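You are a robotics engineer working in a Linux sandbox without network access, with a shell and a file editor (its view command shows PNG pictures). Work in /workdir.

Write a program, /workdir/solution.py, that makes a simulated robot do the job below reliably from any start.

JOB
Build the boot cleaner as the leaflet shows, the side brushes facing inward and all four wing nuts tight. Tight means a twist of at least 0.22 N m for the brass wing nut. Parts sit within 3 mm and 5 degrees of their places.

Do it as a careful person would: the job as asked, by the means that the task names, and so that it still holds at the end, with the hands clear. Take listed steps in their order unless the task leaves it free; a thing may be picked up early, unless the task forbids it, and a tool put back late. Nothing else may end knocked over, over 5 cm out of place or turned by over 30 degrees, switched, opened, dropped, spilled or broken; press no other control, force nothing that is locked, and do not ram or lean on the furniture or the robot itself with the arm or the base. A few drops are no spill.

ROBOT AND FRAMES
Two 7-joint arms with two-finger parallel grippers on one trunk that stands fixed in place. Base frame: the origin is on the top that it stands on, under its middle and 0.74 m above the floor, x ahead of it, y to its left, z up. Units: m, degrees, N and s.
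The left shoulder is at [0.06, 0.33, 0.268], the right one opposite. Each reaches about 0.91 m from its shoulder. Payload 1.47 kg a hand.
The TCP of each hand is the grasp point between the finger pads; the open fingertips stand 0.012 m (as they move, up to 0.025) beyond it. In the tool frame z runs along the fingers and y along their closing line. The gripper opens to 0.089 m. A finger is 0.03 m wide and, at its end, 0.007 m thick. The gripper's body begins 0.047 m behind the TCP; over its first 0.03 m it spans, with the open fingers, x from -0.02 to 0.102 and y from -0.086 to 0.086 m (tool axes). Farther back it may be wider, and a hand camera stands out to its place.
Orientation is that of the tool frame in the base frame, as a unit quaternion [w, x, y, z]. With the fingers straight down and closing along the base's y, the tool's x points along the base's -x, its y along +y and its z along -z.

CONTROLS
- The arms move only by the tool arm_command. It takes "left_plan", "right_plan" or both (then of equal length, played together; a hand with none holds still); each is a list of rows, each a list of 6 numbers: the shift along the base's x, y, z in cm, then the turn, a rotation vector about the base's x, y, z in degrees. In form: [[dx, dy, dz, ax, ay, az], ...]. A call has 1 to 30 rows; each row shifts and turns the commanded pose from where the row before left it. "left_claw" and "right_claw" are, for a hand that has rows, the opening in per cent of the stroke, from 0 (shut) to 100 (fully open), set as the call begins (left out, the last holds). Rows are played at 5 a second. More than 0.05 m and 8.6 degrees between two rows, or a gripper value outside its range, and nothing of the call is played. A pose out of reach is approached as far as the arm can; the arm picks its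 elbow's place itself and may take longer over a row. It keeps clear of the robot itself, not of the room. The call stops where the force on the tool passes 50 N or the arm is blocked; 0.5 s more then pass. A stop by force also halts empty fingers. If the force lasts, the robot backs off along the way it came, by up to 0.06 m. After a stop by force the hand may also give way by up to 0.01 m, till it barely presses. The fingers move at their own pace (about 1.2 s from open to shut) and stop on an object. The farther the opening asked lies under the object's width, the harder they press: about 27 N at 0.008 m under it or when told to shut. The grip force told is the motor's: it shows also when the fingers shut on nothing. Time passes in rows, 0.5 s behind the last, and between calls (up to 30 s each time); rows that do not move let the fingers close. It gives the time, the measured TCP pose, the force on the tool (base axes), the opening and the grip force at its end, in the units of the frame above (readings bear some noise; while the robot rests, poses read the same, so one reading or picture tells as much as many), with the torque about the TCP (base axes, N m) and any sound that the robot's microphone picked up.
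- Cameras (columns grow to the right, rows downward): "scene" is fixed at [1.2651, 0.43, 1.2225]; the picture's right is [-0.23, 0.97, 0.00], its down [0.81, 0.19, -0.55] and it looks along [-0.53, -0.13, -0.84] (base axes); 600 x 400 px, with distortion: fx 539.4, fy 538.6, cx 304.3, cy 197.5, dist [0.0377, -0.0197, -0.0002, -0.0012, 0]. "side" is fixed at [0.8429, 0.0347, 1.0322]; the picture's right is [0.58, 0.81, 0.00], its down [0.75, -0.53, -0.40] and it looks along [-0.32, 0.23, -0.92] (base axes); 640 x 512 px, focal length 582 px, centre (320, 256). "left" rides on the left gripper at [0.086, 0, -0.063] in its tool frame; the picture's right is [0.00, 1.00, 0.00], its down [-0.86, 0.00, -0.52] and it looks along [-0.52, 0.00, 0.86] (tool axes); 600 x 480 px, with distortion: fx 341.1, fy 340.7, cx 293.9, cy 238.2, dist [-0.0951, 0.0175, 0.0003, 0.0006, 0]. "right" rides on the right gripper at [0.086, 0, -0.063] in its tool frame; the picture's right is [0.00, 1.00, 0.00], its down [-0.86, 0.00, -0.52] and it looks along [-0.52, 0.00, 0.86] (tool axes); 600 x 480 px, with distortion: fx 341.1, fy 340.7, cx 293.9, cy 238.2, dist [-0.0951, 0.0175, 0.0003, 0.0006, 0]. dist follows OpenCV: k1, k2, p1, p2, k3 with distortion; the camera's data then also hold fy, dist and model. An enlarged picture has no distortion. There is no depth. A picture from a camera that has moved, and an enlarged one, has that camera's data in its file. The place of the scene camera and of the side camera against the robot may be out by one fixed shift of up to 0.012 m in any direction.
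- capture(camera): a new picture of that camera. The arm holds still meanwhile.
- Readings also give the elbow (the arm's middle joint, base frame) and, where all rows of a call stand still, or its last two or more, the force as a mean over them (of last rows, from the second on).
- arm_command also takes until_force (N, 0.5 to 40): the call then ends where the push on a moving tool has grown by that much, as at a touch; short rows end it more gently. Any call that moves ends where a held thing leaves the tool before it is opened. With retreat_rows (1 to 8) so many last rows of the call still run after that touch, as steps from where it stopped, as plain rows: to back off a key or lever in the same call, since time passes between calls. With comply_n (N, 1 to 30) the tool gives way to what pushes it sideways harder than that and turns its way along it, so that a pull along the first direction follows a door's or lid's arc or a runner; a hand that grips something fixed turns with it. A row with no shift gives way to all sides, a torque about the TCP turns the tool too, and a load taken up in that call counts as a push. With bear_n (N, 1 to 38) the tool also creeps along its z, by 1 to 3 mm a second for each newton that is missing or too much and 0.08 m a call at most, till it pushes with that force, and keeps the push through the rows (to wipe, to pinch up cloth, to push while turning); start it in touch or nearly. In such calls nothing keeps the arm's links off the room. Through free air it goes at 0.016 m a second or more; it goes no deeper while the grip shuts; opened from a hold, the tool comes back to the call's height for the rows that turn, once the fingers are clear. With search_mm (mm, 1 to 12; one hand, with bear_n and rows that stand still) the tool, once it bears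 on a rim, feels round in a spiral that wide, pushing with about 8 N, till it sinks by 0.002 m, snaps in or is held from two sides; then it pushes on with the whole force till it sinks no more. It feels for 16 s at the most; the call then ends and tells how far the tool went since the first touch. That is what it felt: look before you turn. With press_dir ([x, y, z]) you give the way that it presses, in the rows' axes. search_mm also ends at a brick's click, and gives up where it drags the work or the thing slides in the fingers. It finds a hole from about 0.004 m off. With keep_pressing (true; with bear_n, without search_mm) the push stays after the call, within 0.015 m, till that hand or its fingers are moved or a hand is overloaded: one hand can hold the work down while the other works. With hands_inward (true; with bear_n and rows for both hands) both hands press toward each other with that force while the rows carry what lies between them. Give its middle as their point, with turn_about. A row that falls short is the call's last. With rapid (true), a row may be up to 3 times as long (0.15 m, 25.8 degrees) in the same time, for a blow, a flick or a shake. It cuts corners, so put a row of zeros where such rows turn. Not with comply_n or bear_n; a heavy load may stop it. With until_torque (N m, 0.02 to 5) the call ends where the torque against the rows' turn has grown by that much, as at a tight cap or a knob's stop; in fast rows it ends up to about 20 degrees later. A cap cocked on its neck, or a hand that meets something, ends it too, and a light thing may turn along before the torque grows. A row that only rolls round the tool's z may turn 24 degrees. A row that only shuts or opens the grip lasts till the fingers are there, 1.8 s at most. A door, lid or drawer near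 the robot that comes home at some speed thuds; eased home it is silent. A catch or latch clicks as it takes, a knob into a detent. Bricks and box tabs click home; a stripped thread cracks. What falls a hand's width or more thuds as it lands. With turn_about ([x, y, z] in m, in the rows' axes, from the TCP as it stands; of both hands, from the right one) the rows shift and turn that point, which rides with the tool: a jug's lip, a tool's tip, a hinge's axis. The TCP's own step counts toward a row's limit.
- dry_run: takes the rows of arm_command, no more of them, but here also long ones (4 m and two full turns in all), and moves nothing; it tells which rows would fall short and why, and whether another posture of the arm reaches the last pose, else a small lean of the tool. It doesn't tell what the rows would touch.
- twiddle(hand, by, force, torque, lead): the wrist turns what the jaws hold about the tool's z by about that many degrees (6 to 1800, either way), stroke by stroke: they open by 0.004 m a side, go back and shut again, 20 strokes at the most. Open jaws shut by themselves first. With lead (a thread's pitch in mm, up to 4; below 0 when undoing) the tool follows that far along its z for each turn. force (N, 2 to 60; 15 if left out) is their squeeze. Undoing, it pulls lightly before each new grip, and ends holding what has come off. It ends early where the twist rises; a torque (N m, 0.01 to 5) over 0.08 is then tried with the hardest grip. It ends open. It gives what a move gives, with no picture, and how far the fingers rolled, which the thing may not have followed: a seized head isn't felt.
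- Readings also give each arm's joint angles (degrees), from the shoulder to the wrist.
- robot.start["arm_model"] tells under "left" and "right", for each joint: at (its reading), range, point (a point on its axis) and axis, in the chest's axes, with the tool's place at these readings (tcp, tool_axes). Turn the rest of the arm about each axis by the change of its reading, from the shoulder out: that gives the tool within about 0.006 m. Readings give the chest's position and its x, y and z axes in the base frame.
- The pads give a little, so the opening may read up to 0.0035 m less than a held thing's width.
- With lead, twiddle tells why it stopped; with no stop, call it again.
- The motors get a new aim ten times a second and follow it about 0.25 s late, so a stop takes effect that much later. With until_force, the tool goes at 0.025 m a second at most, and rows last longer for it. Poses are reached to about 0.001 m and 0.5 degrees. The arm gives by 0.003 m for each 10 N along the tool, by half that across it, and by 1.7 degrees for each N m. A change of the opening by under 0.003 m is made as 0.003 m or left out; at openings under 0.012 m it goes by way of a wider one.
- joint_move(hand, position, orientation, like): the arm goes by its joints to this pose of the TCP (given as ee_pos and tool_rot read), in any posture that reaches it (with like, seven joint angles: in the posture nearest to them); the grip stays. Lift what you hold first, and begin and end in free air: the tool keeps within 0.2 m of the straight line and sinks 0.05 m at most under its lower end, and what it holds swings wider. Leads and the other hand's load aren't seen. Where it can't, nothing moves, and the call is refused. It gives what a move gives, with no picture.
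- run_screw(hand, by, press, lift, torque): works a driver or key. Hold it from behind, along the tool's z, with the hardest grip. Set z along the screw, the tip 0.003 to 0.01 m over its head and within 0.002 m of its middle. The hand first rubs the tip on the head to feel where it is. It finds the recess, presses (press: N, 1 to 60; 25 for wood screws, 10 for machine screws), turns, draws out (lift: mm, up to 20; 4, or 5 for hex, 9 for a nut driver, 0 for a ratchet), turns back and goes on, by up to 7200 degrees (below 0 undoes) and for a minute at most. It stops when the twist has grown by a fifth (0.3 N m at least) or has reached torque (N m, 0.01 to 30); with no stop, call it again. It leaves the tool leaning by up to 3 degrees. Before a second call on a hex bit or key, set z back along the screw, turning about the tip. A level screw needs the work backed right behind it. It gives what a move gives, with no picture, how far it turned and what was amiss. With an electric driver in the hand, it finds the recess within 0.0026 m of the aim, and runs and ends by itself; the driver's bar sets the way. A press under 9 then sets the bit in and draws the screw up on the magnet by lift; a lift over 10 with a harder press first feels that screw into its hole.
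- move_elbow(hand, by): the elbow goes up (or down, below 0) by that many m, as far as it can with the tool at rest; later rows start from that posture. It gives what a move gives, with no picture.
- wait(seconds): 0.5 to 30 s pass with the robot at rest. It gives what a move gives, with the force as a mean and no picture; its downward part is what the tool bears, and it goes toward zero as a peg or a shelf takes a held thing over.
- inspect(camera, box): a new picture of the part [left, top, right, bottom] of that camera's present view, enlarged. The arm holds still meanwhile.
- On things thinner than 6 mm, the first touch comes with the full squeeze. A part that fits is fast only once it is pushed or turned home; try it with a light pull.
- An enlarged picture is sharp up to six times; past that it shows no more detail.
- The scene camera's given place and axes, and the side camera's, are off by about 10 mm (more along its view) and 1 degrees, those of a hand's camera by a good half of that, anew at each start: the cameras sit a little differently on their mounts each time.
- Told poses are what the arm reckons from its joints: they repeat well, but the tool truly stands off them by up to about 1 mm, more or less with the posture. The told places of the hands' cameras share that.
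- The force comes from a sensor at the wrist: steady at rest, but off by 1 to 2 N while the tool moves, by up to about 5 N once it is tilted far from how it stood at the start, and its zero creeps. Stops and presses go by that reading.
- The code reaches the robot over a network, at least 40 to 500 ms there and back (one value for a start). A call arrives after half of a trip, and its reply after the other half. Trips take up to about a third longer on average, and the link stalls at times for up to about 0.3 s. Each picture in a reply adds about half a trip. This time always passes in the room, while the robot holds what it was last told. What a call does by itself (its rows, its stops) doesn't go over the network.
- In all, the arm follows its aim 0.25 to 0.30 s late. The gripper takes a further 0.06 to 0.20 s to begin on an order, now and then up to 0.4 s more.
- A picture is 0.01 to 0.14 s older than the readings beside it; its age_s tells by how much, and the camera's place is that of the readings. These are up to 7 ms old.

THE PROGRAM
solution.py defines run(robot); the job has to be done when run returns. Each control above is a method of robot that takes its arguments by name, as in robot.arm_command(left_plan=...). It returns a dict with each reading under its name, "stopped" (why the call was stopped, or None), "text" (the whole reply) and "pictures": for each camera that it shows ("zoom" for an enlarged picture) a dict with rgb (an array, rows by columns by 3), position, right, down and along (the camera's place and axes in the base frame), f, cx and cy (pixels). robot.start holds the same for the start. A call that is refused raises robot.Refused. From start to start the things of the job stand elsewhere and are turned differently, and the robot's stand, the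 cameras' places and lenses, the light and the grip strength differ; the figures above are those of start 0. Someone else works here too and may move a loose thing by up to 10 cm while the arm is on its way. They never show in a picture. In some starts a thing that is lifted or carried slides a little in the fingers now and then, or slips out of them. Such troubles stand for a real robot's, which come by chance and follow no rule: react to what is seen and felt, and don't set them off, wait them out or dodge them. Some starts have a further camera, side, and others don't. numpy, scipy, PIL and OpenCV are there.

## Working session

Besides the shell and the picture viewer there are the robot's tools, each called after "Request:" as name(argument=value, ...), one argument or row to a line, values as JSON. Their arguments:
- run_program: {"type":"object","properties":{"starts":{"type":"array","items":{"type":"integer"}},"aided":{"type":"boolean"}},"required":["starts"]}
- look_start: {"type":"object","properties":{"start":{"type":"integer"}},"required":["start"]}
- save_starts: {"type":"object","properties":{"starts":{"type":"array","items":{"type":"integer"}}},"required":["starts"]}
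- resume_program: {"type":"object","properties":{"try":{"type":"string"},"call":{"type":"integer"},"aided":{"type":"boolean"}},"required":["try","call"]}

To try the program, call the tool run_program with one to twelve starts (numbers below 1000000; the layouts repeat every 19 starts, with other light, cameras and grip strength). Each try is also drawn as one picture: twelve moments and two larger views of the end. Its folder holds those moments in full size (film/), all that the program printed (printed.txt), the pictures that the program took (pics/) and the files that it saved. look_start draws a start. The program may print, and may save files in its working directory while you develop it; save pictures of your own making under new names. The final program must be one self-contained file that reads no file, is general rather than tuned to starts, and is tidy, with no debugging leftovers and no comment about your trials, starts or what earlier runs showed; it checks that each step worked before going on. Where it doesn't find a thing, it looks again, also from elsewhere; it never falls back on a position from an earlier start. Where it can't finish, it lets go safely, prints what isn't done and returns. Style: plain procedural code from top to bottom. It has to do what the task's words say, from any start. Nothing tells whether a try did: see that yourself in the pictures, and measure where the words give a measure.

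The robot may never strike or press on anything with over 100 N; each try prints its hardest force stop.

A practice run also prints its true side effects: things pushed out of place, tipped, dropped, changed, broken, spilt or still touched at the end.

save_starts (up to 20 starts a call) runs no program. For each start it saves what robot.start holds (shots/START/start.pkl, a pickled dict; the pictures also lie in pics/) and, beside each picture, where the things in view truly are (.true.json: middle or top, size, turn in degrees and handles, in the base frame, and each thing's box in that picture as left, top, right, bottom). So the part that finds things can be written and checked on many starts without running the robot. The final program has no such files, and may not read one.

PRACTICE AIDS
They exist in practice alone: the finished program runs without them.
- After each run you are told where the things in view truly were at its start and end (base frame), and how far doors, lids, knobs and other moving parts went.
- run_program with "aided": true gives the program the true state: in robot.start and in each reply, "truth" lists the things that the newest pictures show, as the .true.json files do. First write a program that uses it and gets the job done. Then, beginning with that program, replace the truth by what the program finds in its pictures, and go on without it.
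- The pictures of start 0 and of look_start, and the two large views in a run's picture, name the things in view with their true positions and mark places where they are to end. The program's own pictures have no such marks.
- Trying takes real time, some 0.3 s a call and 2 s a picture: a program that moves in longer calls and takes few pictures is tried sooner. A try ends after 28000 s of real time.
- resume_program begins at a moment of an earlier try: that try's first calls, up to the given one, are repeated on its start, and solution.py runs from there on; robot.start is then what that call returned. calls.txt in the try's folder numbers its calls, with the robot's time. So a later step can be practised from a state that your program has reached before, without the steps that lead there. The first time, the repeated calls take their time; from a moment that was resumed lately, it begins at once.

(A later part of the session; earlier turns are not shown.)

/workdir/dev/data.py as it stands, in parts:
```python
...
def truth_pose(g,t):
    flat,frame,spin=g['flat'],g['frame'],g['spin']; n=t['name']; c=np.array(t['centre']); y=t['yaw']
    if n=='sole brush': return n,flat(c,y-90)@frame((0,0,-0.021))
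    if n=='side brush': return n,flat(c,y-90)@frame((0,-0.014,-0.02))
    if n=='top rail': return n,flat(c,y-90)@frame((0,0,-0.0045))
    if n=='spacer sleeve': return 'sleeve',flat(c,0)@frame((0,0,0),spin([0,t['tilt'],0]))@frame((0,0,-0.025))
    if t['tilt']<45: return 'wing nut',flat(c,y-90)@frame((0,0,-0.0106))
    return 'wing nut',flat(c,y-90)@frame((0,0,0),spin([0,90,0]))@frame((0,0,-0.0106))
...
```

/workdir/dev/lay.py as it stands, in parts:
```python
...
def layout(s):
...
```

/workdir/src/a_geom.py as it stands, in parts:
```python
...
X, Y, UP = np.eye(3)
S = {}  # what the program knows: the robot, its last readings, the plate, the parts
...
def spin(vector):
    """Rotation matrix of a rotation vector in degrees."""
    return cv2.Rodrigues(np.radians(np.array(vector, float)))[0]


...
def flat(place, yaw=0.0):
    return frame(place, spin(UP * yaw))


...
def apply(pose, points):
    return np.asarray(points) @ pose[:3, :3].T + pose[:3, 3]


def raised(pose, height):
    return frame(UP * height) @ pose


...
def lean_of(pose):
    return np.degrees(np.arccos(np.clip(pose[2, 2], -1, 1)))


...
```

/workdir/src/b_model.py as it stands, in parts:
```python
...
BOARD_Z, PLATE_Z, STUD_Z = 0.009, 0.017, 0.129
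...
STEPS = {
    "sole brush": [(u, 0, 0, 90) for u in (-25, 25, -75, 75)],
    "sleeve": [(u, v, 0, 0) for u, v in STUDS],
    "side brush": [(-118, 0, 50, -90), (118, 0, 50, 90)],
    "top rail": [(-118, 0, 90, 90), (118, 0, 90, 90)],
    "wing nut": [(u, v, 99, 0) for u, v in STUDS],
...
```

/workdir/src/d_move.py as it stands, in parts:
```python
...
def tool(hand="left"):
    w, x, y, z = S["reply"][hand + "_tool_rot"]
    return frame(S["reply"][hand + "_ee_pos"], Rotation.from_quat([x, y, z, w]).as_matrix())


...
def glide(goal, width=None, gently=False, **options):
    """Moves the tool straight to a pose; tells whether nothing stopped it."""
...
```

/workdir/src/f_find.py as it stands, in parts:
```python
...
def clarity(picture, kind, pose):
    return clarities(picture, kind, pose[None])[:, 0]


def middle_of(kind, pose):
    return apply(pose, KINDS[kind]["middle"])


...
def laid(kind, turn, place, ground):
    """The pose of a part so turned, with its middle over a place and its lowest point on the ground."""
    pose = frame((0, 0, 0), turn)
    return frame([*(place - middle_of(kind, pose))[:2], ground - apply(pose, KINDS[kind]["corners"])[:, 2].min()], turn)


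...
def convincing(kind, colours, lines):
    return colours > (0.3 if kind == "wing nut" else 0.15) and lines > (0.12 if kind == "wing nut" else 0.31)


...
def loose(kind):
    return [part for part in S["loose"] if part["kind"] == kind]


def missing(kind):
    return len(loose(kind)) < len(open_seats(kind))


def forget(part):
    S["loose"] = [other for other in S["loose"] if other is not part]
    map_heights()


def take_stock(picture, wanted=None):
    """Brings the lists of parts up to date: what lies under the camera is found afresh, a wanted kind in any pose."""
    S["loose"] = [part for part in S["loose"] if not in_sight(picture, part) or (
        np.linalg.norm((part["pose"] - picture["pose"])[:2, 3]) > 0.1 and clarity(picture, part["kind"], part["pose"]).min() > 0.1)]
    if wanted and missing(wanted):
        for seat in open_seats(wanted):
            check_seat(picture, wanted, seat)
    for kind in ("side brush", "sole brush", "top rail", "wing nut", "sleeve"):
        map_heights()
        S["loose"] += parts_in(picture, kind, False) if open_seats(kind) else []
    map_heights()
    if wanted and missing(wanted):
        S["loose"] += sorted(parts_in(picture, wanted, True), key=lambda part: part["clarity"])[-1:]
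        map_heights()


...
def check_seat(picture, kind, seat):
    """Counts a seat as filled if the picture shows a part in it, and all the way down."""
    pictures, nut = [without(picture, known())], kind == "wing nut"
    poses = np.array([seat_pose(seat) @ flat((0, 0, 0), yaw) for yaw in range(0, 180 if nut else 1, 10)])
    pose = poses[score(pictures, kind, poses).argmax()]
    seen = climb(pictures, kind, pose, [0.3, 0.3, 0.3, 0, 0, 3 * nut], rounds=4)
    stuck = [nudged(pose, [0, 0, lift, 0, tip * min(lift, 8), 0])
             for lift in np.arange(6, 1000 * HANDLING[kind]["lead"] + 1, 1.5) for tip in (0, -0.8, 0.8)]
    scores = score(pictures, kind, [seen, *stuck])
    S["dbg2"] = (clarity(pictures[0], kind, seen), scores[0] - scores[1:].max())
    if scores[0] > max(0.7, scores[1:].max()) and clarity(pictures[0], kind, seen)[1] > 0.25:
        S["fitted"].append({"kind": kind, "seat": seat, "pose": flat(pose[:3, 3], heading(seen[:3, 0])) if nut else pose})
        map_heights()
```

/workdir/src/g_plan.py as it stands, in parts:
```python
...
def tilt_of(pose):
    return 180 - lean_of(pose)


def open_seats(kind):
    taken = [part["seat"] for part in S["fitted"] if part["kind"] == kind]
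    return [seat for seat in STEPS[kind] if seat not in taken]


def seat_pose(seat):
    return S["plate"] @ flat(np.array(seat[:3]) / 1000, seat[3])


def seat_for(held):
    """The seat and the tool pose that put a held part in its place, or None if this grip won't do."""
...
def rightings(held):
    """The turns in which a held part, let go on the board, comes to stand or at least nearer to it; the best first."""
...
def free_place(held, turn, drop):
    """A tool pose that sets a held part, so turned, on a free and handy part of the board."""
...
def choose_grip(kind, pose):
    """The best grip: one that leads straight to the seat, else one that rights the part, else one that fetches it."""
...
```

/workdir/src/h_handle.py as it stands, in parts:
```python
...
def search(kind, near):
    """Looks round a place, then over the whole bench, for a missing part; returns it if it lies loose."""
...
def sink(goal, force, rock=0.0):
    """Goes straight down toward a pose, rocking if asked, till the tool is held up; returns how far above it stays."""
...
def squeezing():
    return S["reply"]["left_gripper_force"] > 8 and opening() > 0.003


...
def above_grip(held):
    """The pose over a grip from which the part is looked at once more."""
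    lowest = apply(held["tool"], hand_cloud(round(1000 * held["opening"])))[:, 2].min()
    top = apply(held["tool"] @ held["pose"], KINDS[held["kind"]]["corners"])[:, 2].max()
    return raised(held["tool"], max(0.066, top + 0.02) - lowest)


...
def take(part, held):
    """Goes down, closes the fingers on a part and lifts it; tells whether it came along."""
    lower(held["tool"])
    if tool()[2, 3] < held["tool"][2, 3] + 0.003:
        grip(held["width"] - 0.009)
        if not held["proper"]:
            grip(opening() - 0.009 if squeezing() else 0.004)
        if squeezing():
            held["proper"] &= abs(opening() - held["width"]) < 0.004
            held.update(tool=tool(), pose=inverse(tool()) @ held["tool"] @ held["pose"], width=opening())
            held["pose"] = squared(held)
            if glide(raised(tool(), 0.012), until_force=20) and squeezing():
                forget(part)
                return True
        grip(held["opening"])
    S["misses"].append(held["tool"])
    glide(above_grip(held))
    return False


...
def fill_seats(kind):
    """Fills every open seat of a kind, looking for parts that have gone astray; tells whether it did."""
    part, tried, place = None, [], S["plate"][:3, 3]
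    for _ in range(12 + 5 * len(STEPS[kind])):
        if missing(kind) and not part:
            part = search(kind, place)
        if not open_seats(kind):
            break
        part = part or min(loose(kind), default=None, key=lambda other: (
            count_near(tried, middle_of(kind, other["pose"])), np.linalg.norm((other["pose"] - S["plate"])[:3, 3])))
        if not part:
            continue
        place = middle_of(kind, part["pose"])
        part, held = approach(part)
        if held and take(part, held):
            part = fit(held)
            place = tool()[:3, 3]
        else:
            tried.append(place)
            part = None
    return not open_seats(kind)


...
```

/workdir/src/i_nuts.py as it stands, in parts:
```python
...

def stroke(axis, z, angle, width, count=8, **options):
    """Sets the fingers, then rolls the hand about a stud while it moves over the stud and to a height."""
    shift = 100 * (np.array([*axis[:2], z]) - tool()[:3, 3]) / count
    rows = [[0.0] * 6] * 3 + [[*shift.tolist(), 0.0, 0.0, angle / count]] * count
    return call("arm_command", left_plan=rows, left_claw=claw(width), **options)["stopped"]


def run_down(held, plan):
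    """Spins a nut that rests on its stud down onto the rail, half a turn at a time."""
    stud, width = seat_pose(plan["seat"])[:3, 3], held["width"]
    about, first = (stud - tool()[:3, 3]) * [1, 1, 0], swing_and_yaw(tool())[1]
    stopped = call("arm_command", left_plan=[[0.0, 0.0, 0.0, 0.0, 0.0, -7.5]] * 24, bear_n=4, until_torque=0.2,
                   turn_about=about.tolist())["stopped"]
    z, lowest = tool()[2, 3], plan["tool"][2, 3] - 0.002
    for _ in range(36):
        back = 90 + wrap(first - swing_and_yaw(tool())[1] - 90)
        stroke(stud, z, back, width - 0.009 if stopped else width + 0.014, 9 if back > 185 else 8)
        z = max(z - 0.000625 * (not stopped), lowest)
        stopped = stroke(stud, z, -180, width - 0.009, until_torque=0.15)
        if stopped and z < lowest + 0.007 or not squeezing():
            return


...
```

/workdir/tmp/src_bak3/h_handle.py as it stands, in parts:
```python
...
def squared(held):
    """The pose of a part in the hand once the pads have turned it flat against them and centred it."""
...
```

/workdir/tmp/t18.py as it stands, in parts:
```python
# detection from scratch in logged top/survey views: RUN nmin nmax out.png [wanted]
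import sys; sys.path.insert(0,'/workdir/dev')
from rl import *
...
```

```bash
cd /workdir && python - <<'E'
p='src/h_handle.py'; s=open(p).read()
s=s.replace('''            if glide(raised(tool(), 0.012), until_force=20) and squeezing():
                forget(part)
                return True
''','''            if glide(above_grip(held), until_force=20) and squeezing():
                forget(part)
                return True
            if squeezing():
                sink(held["tool"], 4)
''')
s=s.replace('''    part, tried, place = None, [], S["plate"][:3, 3]
''','''    part, tried, place, searches = None, [], S["plate"][:3, 3], 0
''').replace('''            part = search(kind, place)
        if not open_seats(kind):
            break
''','''            part = search(kind, place)
            searches += missing(kind)
        if not open_seats(kind) or searches > 3 and not loose(kind):
            break
''')
open(p,'w').write(s)
p='src/f_find.py'; s=open(p).read()
s=s.replace("clarity(pictures[0], kind, seen)[1] > 0.25","clarity(pictures[0], kind, seen)[1] > 0.3")
open(p,'w').write(s)
p='src/i_nuts.py'; s=open(p).read()
s=s.replace('''    z, lowest = tool()[2, 3], plan["tool"][2, 3] - 0.002
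''','''    z, lowest, stops = tool()[2, 3], plan["tool"][2, 3] - 0.002, 0
''').replace("else width + 0.014, 9 if back > 185 else 8)","else width + 0.014)").replace('''        if stopped and z < lowest + 0.007 or not squeezing():''','''        stops += bool(stopped)
        if stopped and z < lowest + 0.007 or stops > 3 or not squeezing():''')
s=s.replace('''def stroke(axis, z, angle, width, count=8, **options):
    """Sets the fingers, then rolls the hand about a stud while it moves over the stud and to a height."""
''','''def stroke(axis, z, angle, width, **options):
    """Sets the fingers, then rolls the hand about a stud while it moves over the stud and to a height."""
    count = int(abs(angle) / 23.5) + 1
''')
open(p,'w').write(s)
E
cat > tmp/t12.py <<'E'
# planner test on layouts, or 'odd' poses
import sys,time; sys.path.insert(0,'/workdir/dev')
from rl import *
from data import truth_pose
from lay import layout
S['reply']=g['_st']
def desc(h):
    R=h['tool']; roll=np.degrees(np.arcsin(R[2,1])); pitch=np.degrees(np.arcsin(R[2,0])); return (f"p{pitch:.0f}" if abs(pitch)>1 else '')+(f"r{roll:.0f}" if abs(roll)>1 else '')+('' if h['proper'] else 'i')
def step(kind,p):
    h=choose_grip(kind,p['pose'])
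    if not h: return None
    forget(p); h['pose']=squared(h); pl=seat_for(h); d=desc(h)
    if pl: S['fitted'].append(dict(kind=kind,seat=pl['seat'],pose=seat_pose(pl['seat']))); return f" D{d}"+(f"/{pl['drop']*1e3:.0f}" if pl['drop']>0.0005 else '')
    for n,(turn,drop) in enumerate([(t,0.004) for t in rightings(h)]+[((h['tool']@h['pose'])[:3,:3],0.012)]):
        f=free_place(h,turn,drop)
        if f is not None: break
    else: return ' NOPLACE'
    P=f@h['pose']; le=lean_of(P); goal=0 if le<60 else 90 if le<150 and not(kind=='wing nut' and le>110) else le
    ax=np.cross(P[:3,2],UP); R=spin(ax/(np.linalg.norm(ax)+1e-9)*(le-goal))@P[:3,:3]
    S['loose'].append(dict(kind=kind,pose=laid(kind,R,middle_of(kind,P),BOARD_Z))); return f" {'R' if drop<0.01 else 'F'}{d}>{le:.0f}@{tilt_of(f):.0f}"
def solve(kind,only=None):
    o=''
    for it in range(14):
        P=sorted(loose(kind),key=lambda p:np.linalg.norm(p['pose'][:3,3]-S['plate'][:3,3]))
        if only: P=S['loose'][-1:]
        if not P or only and ' D' in o or it>4 and only: break
        for p in P:
            r=step(kind,p)
            if r: break
            o+=' X'
        if not r: o+=' STUCK'; S['loose']=[q for q in S['loose'] if q['kind']!=kind]; break
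        o+=r
    return o
def setup(s):
    T,c,a,u,v=layout(s); S['plate']=flat([*c,PLATE_Z],a); S['fitted']=[]; S['loose']=[dict(zip(('kind','pose'),truth_pose(g,t))) for t in T]
if sys.argv[1]=='odd':
    for kind,rest in (('sole brush',(90,0,0)),('sole brush',(180,0,0)),('sole brush',(35,0,0)),('sole brush',(130,0,0)),('sleeve',(0,90,0)),('side brush',(90,0,0)),('side brush',(-90,0,0)),('top rail',(90,0,0)),('wing nut',(0,123,0))):
        o=f'{kind} {rest}'; t0=time.time()
        for yaw,u in ((90,-230),(30,230)):
            setup(1); order=list(STEPS); done=order[:order.index(kind)]
            S['fitted']=[dict(kind=k,seat=x,pose=seat_pose(x)) for k in done for x in STEPS[k]]
            S['loose']=[q for q in S['loose'] if q['kind'] not in done+[kind]]
            S['loose'].append(dict(kind=kind,pose=laid(kind,S['plate'][:3,:3]@spin(UP*yaw)@spin(rest),apply(S['plate'],[u/1e3,0,0]),BOARD_Z)))
            o+=' |'+solve(kind,True)
        print(o,round(time.time()-t0),flush=True)
else:
  for s in map(int,sys.argv[1:]):
    setup(s); t0=time.time(); print(s,'|'.join(solve(k) for k in STEPS),round(time.time()-t0),flush=True)
E
export OMP_NUM_THREADS=1; (timeout 500 python tmp/t12.py odd > tmp/o1 2>&1 & timeout 500 python tmp/t12.py 0 2 3 4 12 14 16 > tmp/o2 2>&1; wait); cat tmp/o1 tmp/o2 | cut -c1-260
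```

```text
sole brush (90, 0, 0) | Rp-15i>34@57 D | Fr14i>76@14 Rp-15i>34@57 D 4
sole brush (180, 0, 0) | Rr8i>140@40 Rp-15r-8i>34@57 D | Rr8i>140@40 Fr-14i>104@14 Rp-15i>34@57 D 9
sole brush (35, 0, 0) | Fi>90@0 Rp-15i>34@57 D | Fi>90@0 Rp-15i>34@57 D 5
sole brush (130, 0, 0) | Fr23i>113@23 Rp-15i>34@57 D | Rp14r17i>130@52 Fr14i>104@14 Rp-15i>34@57 D 7
sleeve (0, 90, 0) | Dp-30 | Rp-15>12@63 D/18 2
side brush (90, 0, 0) | Rr8i>33@57 D | Rr8i>33@57 D 1
side brush (-90, 0, 0) | Rp-30r8i>33@62 D | Rp15i>33@58 D 5
top rail (90, 0, 0) | Rr14i>50@40 D | Rp15i>50@42 D 2
wing nut (0, 123, 0) | R>88@35 R>22@68 D | R>88@35 R>22@68 D 4
0  D D D D| D/18 D/18 D/18 D/18| Dp-15 D| D Dp15| R>22@68 R>22@68 D D R>22@68 D R>22@68 D 9
2  D D D D| D/18 D/18 D/18 Dp15| D Dp30| Rp29r-14i>0@30 D D| R>22@68 D R>22@68 D Rp-30>11@49 D R>22@68 D 9
3  D D D Rp-15>0@15 D| D/18 D/18 Dp15 D/18| D D| Rp29r-14i>0@30 D D| R>22@68 D R>22@68 D Fp15i>90@15 R>22@68 D Fp30i>90@30 F>90@0 R>22@68 D 20
4  D Dp-15 D D| D/18 D/18 D/18 D/18| Dp-15 D| D Dp15| R>22@68 D Fp-15i>90@15 R>22@68 D R>22@68 D R>22@68 D 9
12  D D D D| D/18 D/18 D/18 D/18| D Dp45| Rp29r-14i>0@30 D D| R>22@68 Fi>90@0 R>22@68 D Rp-15>22@53 D D R>22@68 D 12
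14  D D D D| D/18 D/18 D/18 D/18| Dp-15 D| D Dp15| R>22@68 D R>22@68 D Fp30>90@30 R>22@68 D R>22@68 D 12
16  D D D D| D/18 D/18 D/18 D/18| Dp-15 Dp15| D Dp15| R>22@68 R>22@68 D F>90@0 D R>22@68 D R>22@68 D 10
```

```bash
cd /workdir && ls && wc -l src/* dev/* && cat dev/build.sh && cat dev/hooks.py
```

```text
dev
pics
runs
shots
solution.py
src
start0
tmp
   82 src/a_geom.py
  139 src/b_model.py
   59 src/c_cam.py
   79 src/d_move.py
  116 src/e_see.py
  381 src/f_find.py
  266 src/g_plan.py
  290 src/h_handle.py
   82 src/i_nuts.py
   89 dev/base.py
    5 dev/build.sh
   37 dev/data.py
   69 dev/hooks.py
   22 dev/lay.py
   23 dev/m1.py
   29 dev/m2.py
   32 dev/m3.py
   21 dev/m4.py
   22 dev/rl.py
   68 dev/tools.py
 1911 total
#!/bin/bash
cd /workdir; cat src/*.py > solution.py
[ "$1" = final ] || cat dev/hooks.py >> solution.py
python -c "
import ast,sys; ast.parse(open('solution.py').read())"; python -m pyflakes solution.py 2>/dev/null; wc -l solution.py


# ======== DEV HOOKS
import pickle as _pk, sys as _sys, copy as _cp, traceback as _tb, time as _tm
_L = {"pics": [], "ev": [], "n": 0, "truth": []}
_f = open("dev.txt", "w")
np.set_printoptions(precision=1, suppress=True, linewidth=200)
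def _log(*a):
    print(f"[{_L['n']} {S['reply']['time_s']:.0f}]", *a, file=_f); _f.flush()
def _uv(p): return apply(inverse(S["plate"]), p) * 1e3 if S.get("plate") is not None else p * 1e3
def _stack(): 
    f = _sys._getframe(2); o = []
    while f:
        if f.f_code.co_name not in ("w", "run", "build", "carry_out", "_run", "call", "<listcomp>") and "S" in f.f_globals: o.append(f.f_code.co_name)
        f = f.f_back
    return o
_call = call
def call(control, **a):
    _L["n"] += 1
    try: r = _call(control, **a)
    except Exception as e:
        _log("REFUSED", control, str(e)[:200], _stack()); raise
    if r.get("stopped"):
        t = r["stopped"]; t = "touch" if "as much as was asked" in t else "torque" if "torque grew" in t else "STOP " + t[:110]
        _log("   ", t, _stack()[:3], _uv(tool()[:3, 3]), "F", S["reply"]["left_ft_force"], "M", S["reply"]["left_moment"][2])
    if control == "capture":
        _L["truth"] = r.get("truth") or []
        _L["pics"].append(dict(n=_L["n"], cam=a["camera"], stack=_stack(), tool=tool(), opening=opening(), truth=_L["truth"], q=S["reply"]["left_joint angles"],
            S=_cp.deepcopy({k: S.get(k) for k in ("mount", "plate", "wood", "loose", "fitted")}), held=_cp.deepcopy(_L.get("held"))))
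    return r
def _tp(t):
    n=t['name']; c=np.array(t['centre']); y=t['yaw']
    return {'spacer sleeve':'sleeve','brass wing nut':'wing nut'}.get(n,n),c,y,t['tilt']
def _err(kind, pose):
    T = [x for x in map(_tp, _L["truth"]) if x[0] == kind]
    if not T: return ""
    m = middle_of(kind, pose); _, c, y, t = min(T, key=lambda x: np.linalg.norm(x[1] - m))
    return f"err {(m-c)*1e3} yaw {(heading(pose[:3,1])-y+90)%180-90:.1f} lean {lean_of(pose):.0f}/{t}"
def _hook(name, show):
    fn = globals()[name]
    def w(*a, **k):
        if name in ("fit", "still_held"): _L["held"] = a[0]
        r = fn(*a, **k)
        if name == "fit": _L["held"] = None
        try:
            t = show(r, *a)
            if t is not None: _log(name, t)
        except Exception as e: _log("hook", name, repr(e))
        return r
    globals()[name] = w
def _h(h): return h and f"tilt {tilt_of(h['tool']):.0f} yaw {wrap(swing_and_yaw(h['tool'])[1]-azimuth(h['tool'])):.0f} w {h['width']*1e3:.1f} proper {h['proper']} at {h['pose'][:3,3]*1e3}"
_hook("calibrate", lambda r: f"{r} {S['mount']} " + " ".join(f"{p['kind'][:2]}{_uv(p['pose'][:3,3])[:2].round()}" for p in S["loose"]))
_hook("search", lambda r, k: f"{k} {r}")
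_hook("located", lambda r, pics, part: f"{part['kind']} {_uv(middle_of(part['kind'], r))} {_err(part['kind'], r)} clar {[round(float(clarity(p, part['kind'], r)),2) for p in pics]}")
_hook("pick", lambda r, part: f"{part['kind']} {_uv(part['pose'][:3,3])} -> {_h(r)} F {S['reply']['left_gripper_force']}")
_hook("still_held", lambda r, h: f"{r} {h['pose'][:3,3]*1e3} {_err(h['kind'], tool() @ h['pose'])} o {opening()}")
_hook("sink", lambda r, z, f: f"left {r*1e3:.1f} at {_uv(tool()[:3,3])}")
_hook("offer", lambda r, h: r and f"{r['seat']} drop {r['drop']*1e3:.0f}" or "FAILED")
_hook("put_down", lambda r, h: f"{h['kind']} {_uv(tool()[:3,3])} tilt {tilt_of(tool()):.0f}")
_hook("seated", lambda r, k, s: f"{r} {k} {_err(k, seat_pose(s))}")
_hook("run_down", lambda r, h, p: f"{r} z {(tool()[2,3]-p['tool'][2,3])*1e3:.1f} M {twist()}")
_hook("tighten", lambda r, n: f"{r}")
_hook("stroke", lambda r, ax, z, an, *a: f"{(tool()[:3,3]-[*ax[:2],z])*1e3} z {z*1e3:.1f} o {opening()} M {twist()} F {S['reply']['left_ft_force']}" if an < 0 else None)
_run = run
def run(robot):
    try: _run(robot)
    except Exception: print(_tb.format_exc()[-700:]); print(_tb.format_exc(), file=_f)
    _pk.dump(_L["pics"], open("log.pkl", "wb")); _f.close()
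    print("calls", _L["n"], "time", S["reply"]["time_s"], "cpu", round(_tm.process_time()))
```

```bash
cd /workdir && cat src/a_geom.py src/b_model.py src/c_cam.py src/d_move.py
```

```text
"""Builds the boot cleaner with the left arm, guided by its hand camera."""
import functools
import itertools

import cv2
import numpy as np
from scipy.optimize import minimize
from scipy.spatial import ConvexHull
from scipy.spatial.transform import Rotation

X, Y, UP = np.eye(3)
S = {}  # what the program knows: the robot, its last readings, the plate, the parts


# ---------------------------------------------------------------- poses (4 x 4 matrices)

def spin(vector):
    """Rotation matrix of a rotation vector in degrees."""
    return cv2.Rodrigues(np.radians(np.array(vector, float)))[0]


def spin_of(matrix):
    return np.degrees(Rotation.from_matrix(matrix[:3, :3]).as_rotvec())


def frame(place=(0, 0, 0), turn=np.eye(3)):
    pose = np.eye(4)
    pose[:3, :3], pose[:3, 3] = turn, place
    return pose


def flat(place, yaw=0.0):
    return frame(place, spin(UP * yaw))


def inverse(pose):
    return frame(-pose[:3, 3] @ pose[:3, :3], pose[:3, :3].T)


def apply(pose, points):
    return np.asarray(points) @ pose[:3, :3].T + pose[:3, 3]


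def raised(pose, height):
    return frame(UP * height) @ pose


def at_height(pose, z):
    return raised(pose, z - pose[2, 3])


def nudged(pose, change):
    """The pose shifted (mm) and turned (degrees) along its own axes."""
    return pose @ frame(np.array(change[:3]) / 1000, spin(change[3:]))


def wrap(angle):
    return (angle + 180) % 360 - 180


def heading(vector):
    return np.degrees(np.arctan2(vector[1], vector[0]))


def toward(yaw):
    return spin(UP * yaw)[:, 0]


def lean_of(pose):
    return np.degrees(np.arccos(np.clip(pose[2, 2], -1, 1)))


def fingers_down(yaw, tilt=0.0):
    """Tool orientation with the camera's side toward yaw; tilt lifts that side."""
    return spin(UP * yaw) @ np.diag([1.0, -1.0, -1.0]) @ spin(Y * tilt)


def swing_and_yaw(pose):
    axis = np.cross(-UP, pose[:3, 2])
    size = np.linalg.norm(axis)
    swing = axis / max(size, 1e-9) * np.degrees(np.arctan2(size, -pose[2, 2]))
    return swing, heading(spin(-swing) @ pose[:3, 0])


# ---------------------------------------------------------------- shapes (mm in, m out)

RING = np.array([toward(yaw) for yaw in range(0, 360, 15)])
BALL = np.vstack([RING * np.cos(angle) - UP * np.sin(angle) for angle in np.radians(range(0, 90, 20))])
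CUBE = np.array(list(itertools.product((-1, 1), repeat=3)))
SPHERE = np.array([toward(137.508 * n) * np.sqrt(1 - z * z) + UP * z for n, z in enumerate(np.linspace(-1, 1, 700))])
COLOURS = ["wood", "brown", "black", "green", "brass", "steel"]


def solid(corners, colour):
    """A convex piece with points along its edges: place, direction, two face normals, crease."""
    corners = np.array(corners, float) / 1000
    hull, edges = ConvexHull(corners), []
    for i, k in itertools.product(range(len(hull.simplices)), range(3)):
        j = hull.neighbors[i, k]
        one, other = hull.equations[[i, j], :3]
        if j > i and one @ other < 0.9999:
            a, b = corners[np.delete(hull.simplices[i], k)]
            length = np.linalg.norm(b - a)
            count = int(length / 0.003) + 1
            edges += [[*(a + (b - a) * (n + 0.5) / count), *((b - a) / length), *one, *other, one @ other < 0.7]
                      for n in range(count)]
    low, high = corners.min(0), corners.max(0)
    return {"corners": corners, "colour": colour, "edges": np.array(edges),
            "planes": np.unique(hull.equations.round(6), axis=0), "box": np.r_[high + low, high - low] / 2}


def block(xs, ys, zs, colour=None):
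    return solid(list(itertools.product(xs, ys, zs)), colour)


def peg(x, y, profile, colour):
    return solid(np.vstack([RING * radius + [x, y, z] for radius, z in profile]), colour)


def skin_of(piece, area):
    """Points spread over a piece's faces, one to each area: place, normal, colour."""
    hull = ConvexHull(piece["corners"])
    a, b, c = piece["corners"][hull.simplices].transpose(1, 0, 2)
    ends = np.cumsum(np.linalg.norm(np.cross(b - a, c - a), axis=1) / 2 / area)
    numbers = np.arange(0.5, ends[-1])
    faces = np.searchsorted(ends, numbers)
    s, t = np.outer([0.7549, 0.5698], numbers)[..., None] % 1
    s, t = np.where(s + t > 1, [1 - s, 1 - t], [s, t])
    return np.c_[a[faces] + s * (b - a)[faces] + t * (c - a)[faces], hull.equations[faces, :3],
                 np.full(len(faces), COLOURS.index(piece["colour"]))]


def shape(solids, mark="steel", holes=(), bore=5, rests=()):
    """A kind of part: its pieces, the colour it is known by, its holes and its other ways of lying."""
    edges = [piece["edges"] for piece in solids if piece["colour"] not in ("brown", "black")]
    area = sum(ConvexHull(piece["corners"]).area for piece in solids) / 500
    skin = np.vstack([skin_of(piece, area) for piece in solids])
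    for x in holes:
        skin = skin[np.hypot(1000 * skin[:, 0] - x, 1000 * skin[:, 1]) > bore]
        edges += [np.c_[(RING * bore + [x, 0, z]) / 1000, np.cross(UP, RING), np.tile([0, 0, side] * 2 + [1], (24, 1))]
                  for z, side in ((0, -1), (1000 * solids[0]["corners"][:, 2].max(), 1))]
    corners = np.vstack([piece["corners"] for piece in solids])
    return {"solids": solids, "mark": mark, "edges": np.vstack(edges), "skin": skin, "area": area, "corners": corners,
            "middle": (corners.min(0) + corners.max(0)) / 2, "rests": [(0, 0, 0), *rests]}


STROKE = 0.0888
BOARD_Z, PLATE_Z, STUD_Z = 0.009, 0.017, 0.129
PLATE_HALF = np.array([0.1358, 0.08])
BOARD = (-0.421, 0.421, -0.1955, 0.127)
STUDS = [(u, v) for u in (-118, 118) for v in (-50, 50)]
WING = [(8, 2.7), (17.8, 6.4), (20.2, 18), (19.4, 20.4), (16, 21.3), (13, 21), (8, 11.2)]

# Each part's frame lies at the middle of its underside, z up; its usual grip closes along y.
KINDS = {
    "sole brush": shape([block((-75, 75), (-15, 15), (0, 18), "wood"), block((-55, 55), (-13, 13), (18, 42), "brown")],
                        "brown", (-64, 64), 4, [(90, 0, 0), (180, 0, 0)]),
    "sleeve": shape([peg(0, 0, [(11, 0), (11, 50)], "steel")], "steel", (0,), 5, [(0, 90, 0)]),
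    "side brush": shape([block((-75, 75), (-12, 12), (0, 40), "wood"), block((-68, 68), (12, 40), (5, 35), "black")],
                        "black", (-50, 50), 5, [(90, 0, 0), (-90, 0, 0)]),
    "top rail": shape([block((-75, 75), (-12, 12), (0, 9), "green")], "green", (-50, 50), 5, [(90, 0, 0)]),
    "wing nut": shape([peg(0, 0, [(8.3, 0), (8.3, 11.2)], "brass")]
                      + [solid([[x, side * y, z] for x in (-2, 2) for y, z in WING], "brass") for side in (-1, 1)],
                      "brass", rests=[(0, 90, 0), (0, 123, 0)]),
    "plate": shape([block((-135.8, 135.8), (-80, 80), (-8, 0), "steel")]
                   + [peg(u, v, [(3.9, 0), (3.9, 111.2), (3, 112.2)], "steel") for u, v in STUDS]),
}

# Of the plate's edges only the studs and the stretches of its top rim between the jig's corners show well.
U, V, Z = np.abs(KINDS["plate"]["edges"][:, :3].T)
KINDS["plate"]["edges"] = KINDS["plate"]["edges"][(Z > 0.009) | ((Z < 1e-5) & ((U < 0.1) | (V < 0.042)))]

# What stands fixed round the plate, in its frame: the board, the jig, the pins, the rails' risers and a rag.
FURNITURE = ([block(1000 * np.array(BOARD[:2]), 1000 * np.array(BOARD[2:]), (-17, -8)),
              block((-145, 145), (-89, 89), (-8, 0)), block((450, 620), (-160, 130), (-17, 30))]
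             + [block((u - 3, u + 3), (v - 3, v + 3), (0, 12)) for u in (-75, -25, 25, 75) for v in (-64, 64)]
             + [block((367 * side, 404 * side), (v - 5, v + 5), (-8, -1)) for side in (-1, 1) for v in (-30, 60)])

# point: where the pads take a part (mm); depth: how far below that the fingertips go; shifts: how far beside it
# they may go; turns: its symmetries; leans: at which it falls upright when let go, and past 80 onto its side;
# drop: how far it may slide home by itself; lead: how far it goes down its pins or studs.
HANDLING = {
    "sole brush": {"point": (0, 0, 12), "depth": 7, "shifts": (0, 15, -15, 30, -30, 45, -45), "turns": (0, 180),
                   "leans": (0, 28, 34, 130, 140), "drop": 0.002, "lead": 0.012},
    "sleeve": {"point": (0, 0, 25), "depth": 13, "shifts": (0, 6, -6, 12, -12), "turns": range(0, 360, 15),
               "leans": (0, 6, 12), "drop": 0.028, "lead": 0.112},
    "side brush": {"point": (0, 14, 20), "depth": 12, "shifts": (0, 15, -15, 30, -30, 45, -45), "turns": (0,),
                   "leans": (0, 25, 33), "drop": 0.002, "lead": 0.062},
    "top rail": {"point": (0, 0, 6), "depth": 5.5, "shifts": (0, 12, -12, 24, -24), "turns": (0, 180),
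                 "leans": (0, 40, 50), "drop": 0.003, "lead": 0.022},
    "wing nut": {"point": (0, 0, 18), "depth": 9, "shifts": (0, 4, -4, 7, -7, 10, -10), "turns": (0,),
                 "leans": (0, 11, 22, 88), "drop": 0, "lead": 0.013},
}
SMALL = ("sleeve", "wing nut")
REVERSIBLE = ("sleeve", "side brush", "top rail")

# The leaflet's steps: each part's seats on the plate as u, v, height (mm) and yaw.
STEPS = {
    "sole brush": [(u, 0, 0, 90) for u in (-25, 25, -75, 75)],
    "sleeve": [(u, v, 0, 0) for u, v in STUDS],
    "side brush": [(-118, 0, 50, -90), (118, 0, 50, 90)],
    "top rail": [(-118, 0, 90, 90), (118, 0, 90, 90)],
    "wing nut": [(u, v, 99, 0) for u, v in STUDS],
}


def tip_length(width):
    """How far the fingertips stand beyond the TCP at an opening."""
    return np.sqrt(0.055 ** 2 - (0.035465 - (STROKE - width) / 2) ** 2) - 0.030039


def hand_boxes(width):
    """Boxes (middle, half size) round the fingers, the gripper's body and its camera."""
    y, tip = 500 * width, 1000 * tip_length(width)
    spans = [((-15, 15), sorted((side * y, side * (y + thick))), (tip - back, tip - front))
             for side in (-1, 1) for thick, back, front in ((7, 16, 0), (13, 37, 16), (26, 52, 37), (42, 100, 52))]
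    spans += [((-22, 22), (-50, 50), (-90, -58)), ((-40, 40), (-52, 52), (-200, -85)),
              ((-55, -20), (-22, 22), (-135, -82)), ((30, 95), (-12, 12), (-130, -75)),
              ((62, 110), (-24, 24), (-88, -40))]
    spans = np.array(spans) / 1000
    return np.c_[spans.mean(2), np.diff(spans)[..., 0] / 2]


# ---------------------------------------------------------------- cameras

def prepared(picture):
    """A picture without distortion, with the camera's pose and smoothed logarithmic tones."""
    lens = np.array([[picture["f"], 0, picture["cx"]], [0, picture.get("fy", picture["f"]), picture["cy"]], [0, 0, 1]])
    grid = cv2.initUndistortRectifyMap(lens, np.array(picture.get("dist", np.zeros(5)), float), None, lens,
                                       picture["rgb"].shape[1::-1], cv2.CV_32FC2)[0]
    rgb = sample(picture["rgb"].astype(np.float32), grid)
    tones = np.log(cv2.GaussianBlur(rgb, (0, 0), 0.7) + 15)
    left, _, right = np.linalg.svd(np.column_stack([picture[k] for k in ("right", "down", "along")]))
    told = frame(picture["position"], left @ right)
    return {"lens": lens, "told": told, "pose": nudged(told, S["mount"]), "tool": tool(), "opening": opening(),
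            "tones": tones, "warmth": tones @ np.float32([2, 1, -2])}


def project(picture, points, camera=None):
    local = apply(inverse(picture["pose"] if camera is None else camera), points)
    flattened = np.clip(local[..., :2] / np.maximum(local[..., 2:], 0.005), -20, 20)
    return flattened @ picture["lens"][:2, :2] + picture["lens"][:2, 2]


def on_plane(picture, pixels, z):
    """Where the rays through pixels meet a level plane."""
    rays = np.insert(np.array(pixels, float), 2, 1, axis=-1) @ (picture["pose"][:3, :3] @ np.linalg.inv(picture["lens"])).T
    eye = picture["pose"][:3, 3]
    return eye + rays * ((z - eye[2]) / np.minimum(rays[..., 2:], -0.05))


def in_view(picture, pixels, margin=4):
    return np.all((pixels > margin) & (pixels < np.array(picture["warmth"].shape[::-1]) - margin), axis=-1)


def sample(image, pixels):
    pixels = np.asarray(pixels, np.float32)
    grid = pixels.reshape(1, -1, 2) if pixels.ndim == 2 else pixels
    values = cv2.remap(image, grid, None, cv2.INTER_LINEAR, borderMode=cv2.BORDER_REPLICATE)
    return values[0] if pixels.ndim == 2 else values


def spot_plate(picture):
    """Rough pose of the base plate: a dark, bluish rectangle of the right size on bright wood."""
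    warmth = picture["warmth"]
    best, found = 0.3, None
    for level in np.arange(warmth.min(), warmth.max(), 0.06):
        mask = cv2.morphologyEx((warmth < level).astype(np.uint8), cv2.MORPH_OPEN, np.ones((5, 5)))
        for contour in cv2.findContours(mask, cv2.RETR_LIST, cv2.CHAIN_APPROX_SIMPLE)[0]:
            if cv2.contourArea(contour) < 1200:
                continue
            rim = on_plane(picture, contour[:, 0], PLATE_Z)[:, :2].astype(np.float32)
            middle, size, yaw = cv2.minAreaRect(rim)
            misfit = np.abs(np.sort(size)[::-1] / (2 * PLATE_HALF[:2]) - 1).sum()
            misfit += 1 - cv2.contourArea(rim) / max(size[0] * size[1], 1e-6)
            pose = flat([*middle, PLATE_Z], yaw + 90 * (size[1] > size[0]))
            around = apply(pose, [[u, v, 0] for u in (-0.06, 0, 0.06) for v in (-0.1, 0.1)])
            if misfit < best and np.median(sample(warmth, project(picture, around))) > level + 0.2:
                best, found = misfit, pose if pose[0, 0] > 0 else pose @ flat((0, 0, 0), 180)
    return found


# ---------------------------------------------------------------- moving the arm

def call(control, **arguments):
    try:
        reply = getattr(S["robot"], control)(**arguments)
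    except S["robot"].Refused:
        return {"stopped": "refused"}
    if "left_ee_pos" in reply:
        S["reply"] = reply
    return reply


def tool(hand="left"):
    w, x, y, z = S["reply"][hand + "_tool_rot"]
    return frame(S["reply"][hand + "_ee_pos"], Rotation.from_quat([x, y, z, w]).as_matrix())


def opening():
    return S["reply"]["left_opening"]


def claw(width):
    return float(np.clip(100 * width / STROKE, 0, 100))


def azimuth(pose):
    return heading(pose[:3, 3] - S["shoulder"])


def between(start, goal, fractions, wrist=0.0):
    """Poses on the way; the yaw goes the way round that the last joint allows."""
    swing0, yaw0 = swing_and_yaw(start)
    swing1, yaw1 = swing_and_yaw(goal)
    yaw0 = azimuth(start) + wrist + wrap(yaw0 - azimuth(start) - wrist)
    yaw1 = yaw0 + wrap(yaw1 - yaw0)
    if abs(yaw1 - yaw0) > 15:
        yaw1 = azimuth(goal) + wrap(yaw1 - azimuth(goal))
    return [frame(start[:3, 3] + t * (goal[:3, 3] - start[:3, 3]),
                  spin(swing0 + t * (swing1 - swing0)) @ fingers_down(yaw0 + t * (yaw1 - yaw0)))
            for t in fractions]


def rows_through(poses):
    return [np.r_[100 * (b[:3, 3] - a[:3, 3]), spin_of(b @ inverse(a))].tolist()
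            for a, b in zip(poses, poses[1:])]


def glide(goal, width=None, gently=False, **options):
    """Moves the tool straight to a pose; tells whether nothing stopped it."""
    start, wrist = tool(), S["reply"]["left_joint angles"][6]
    probe = np.array(rows_through(between(start, goal, np.linspace(0, 1, 13), wrist)))
    count = max(np.linalg.norm(probe[:, :3], axis=1).max() / 4.5, np.linalg.norm(probe[:, 3:], axis=1).max() / 8.2) * 12
    steps = np.ones(int(count) + 1)
    if gently:
        steps = np.r_[0.15, 0.3, 0.5, 0.75, steps, 0.5]
    rows = rows_through(between(start, goal, np.r_[0, np.cumsum(steps)] / steps.sum(), wrist))
    if width is not None:
        options["left_claw"] = claw(width)
    for first in range(0, len(rows), 30):
        if call("arm_command", left_plan=rows[first:first + 30], **options)["stopped"]:
            return False
    return True


def grip(width):
    call("arm_command", left_plan=[[0.0] * 6], left_claw=claw(width))


def raise_elbow():
    if abs(S["reply"]["left_joint angles"][2]) > 15:
        call("move_elbow", hand="left", by=0.2)


def park_right_arm():
    shift = (np.array([0.35, -0.28, 0.36]) - tool("right")[:3, 3]) * 100
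    count = int(np.linalg.norm(shift) / 4.5) + 1
    call("arm_command", right_plan=[[*(shift / count).tolist(), 0.0, 0.0, 0.0]] * count)
```

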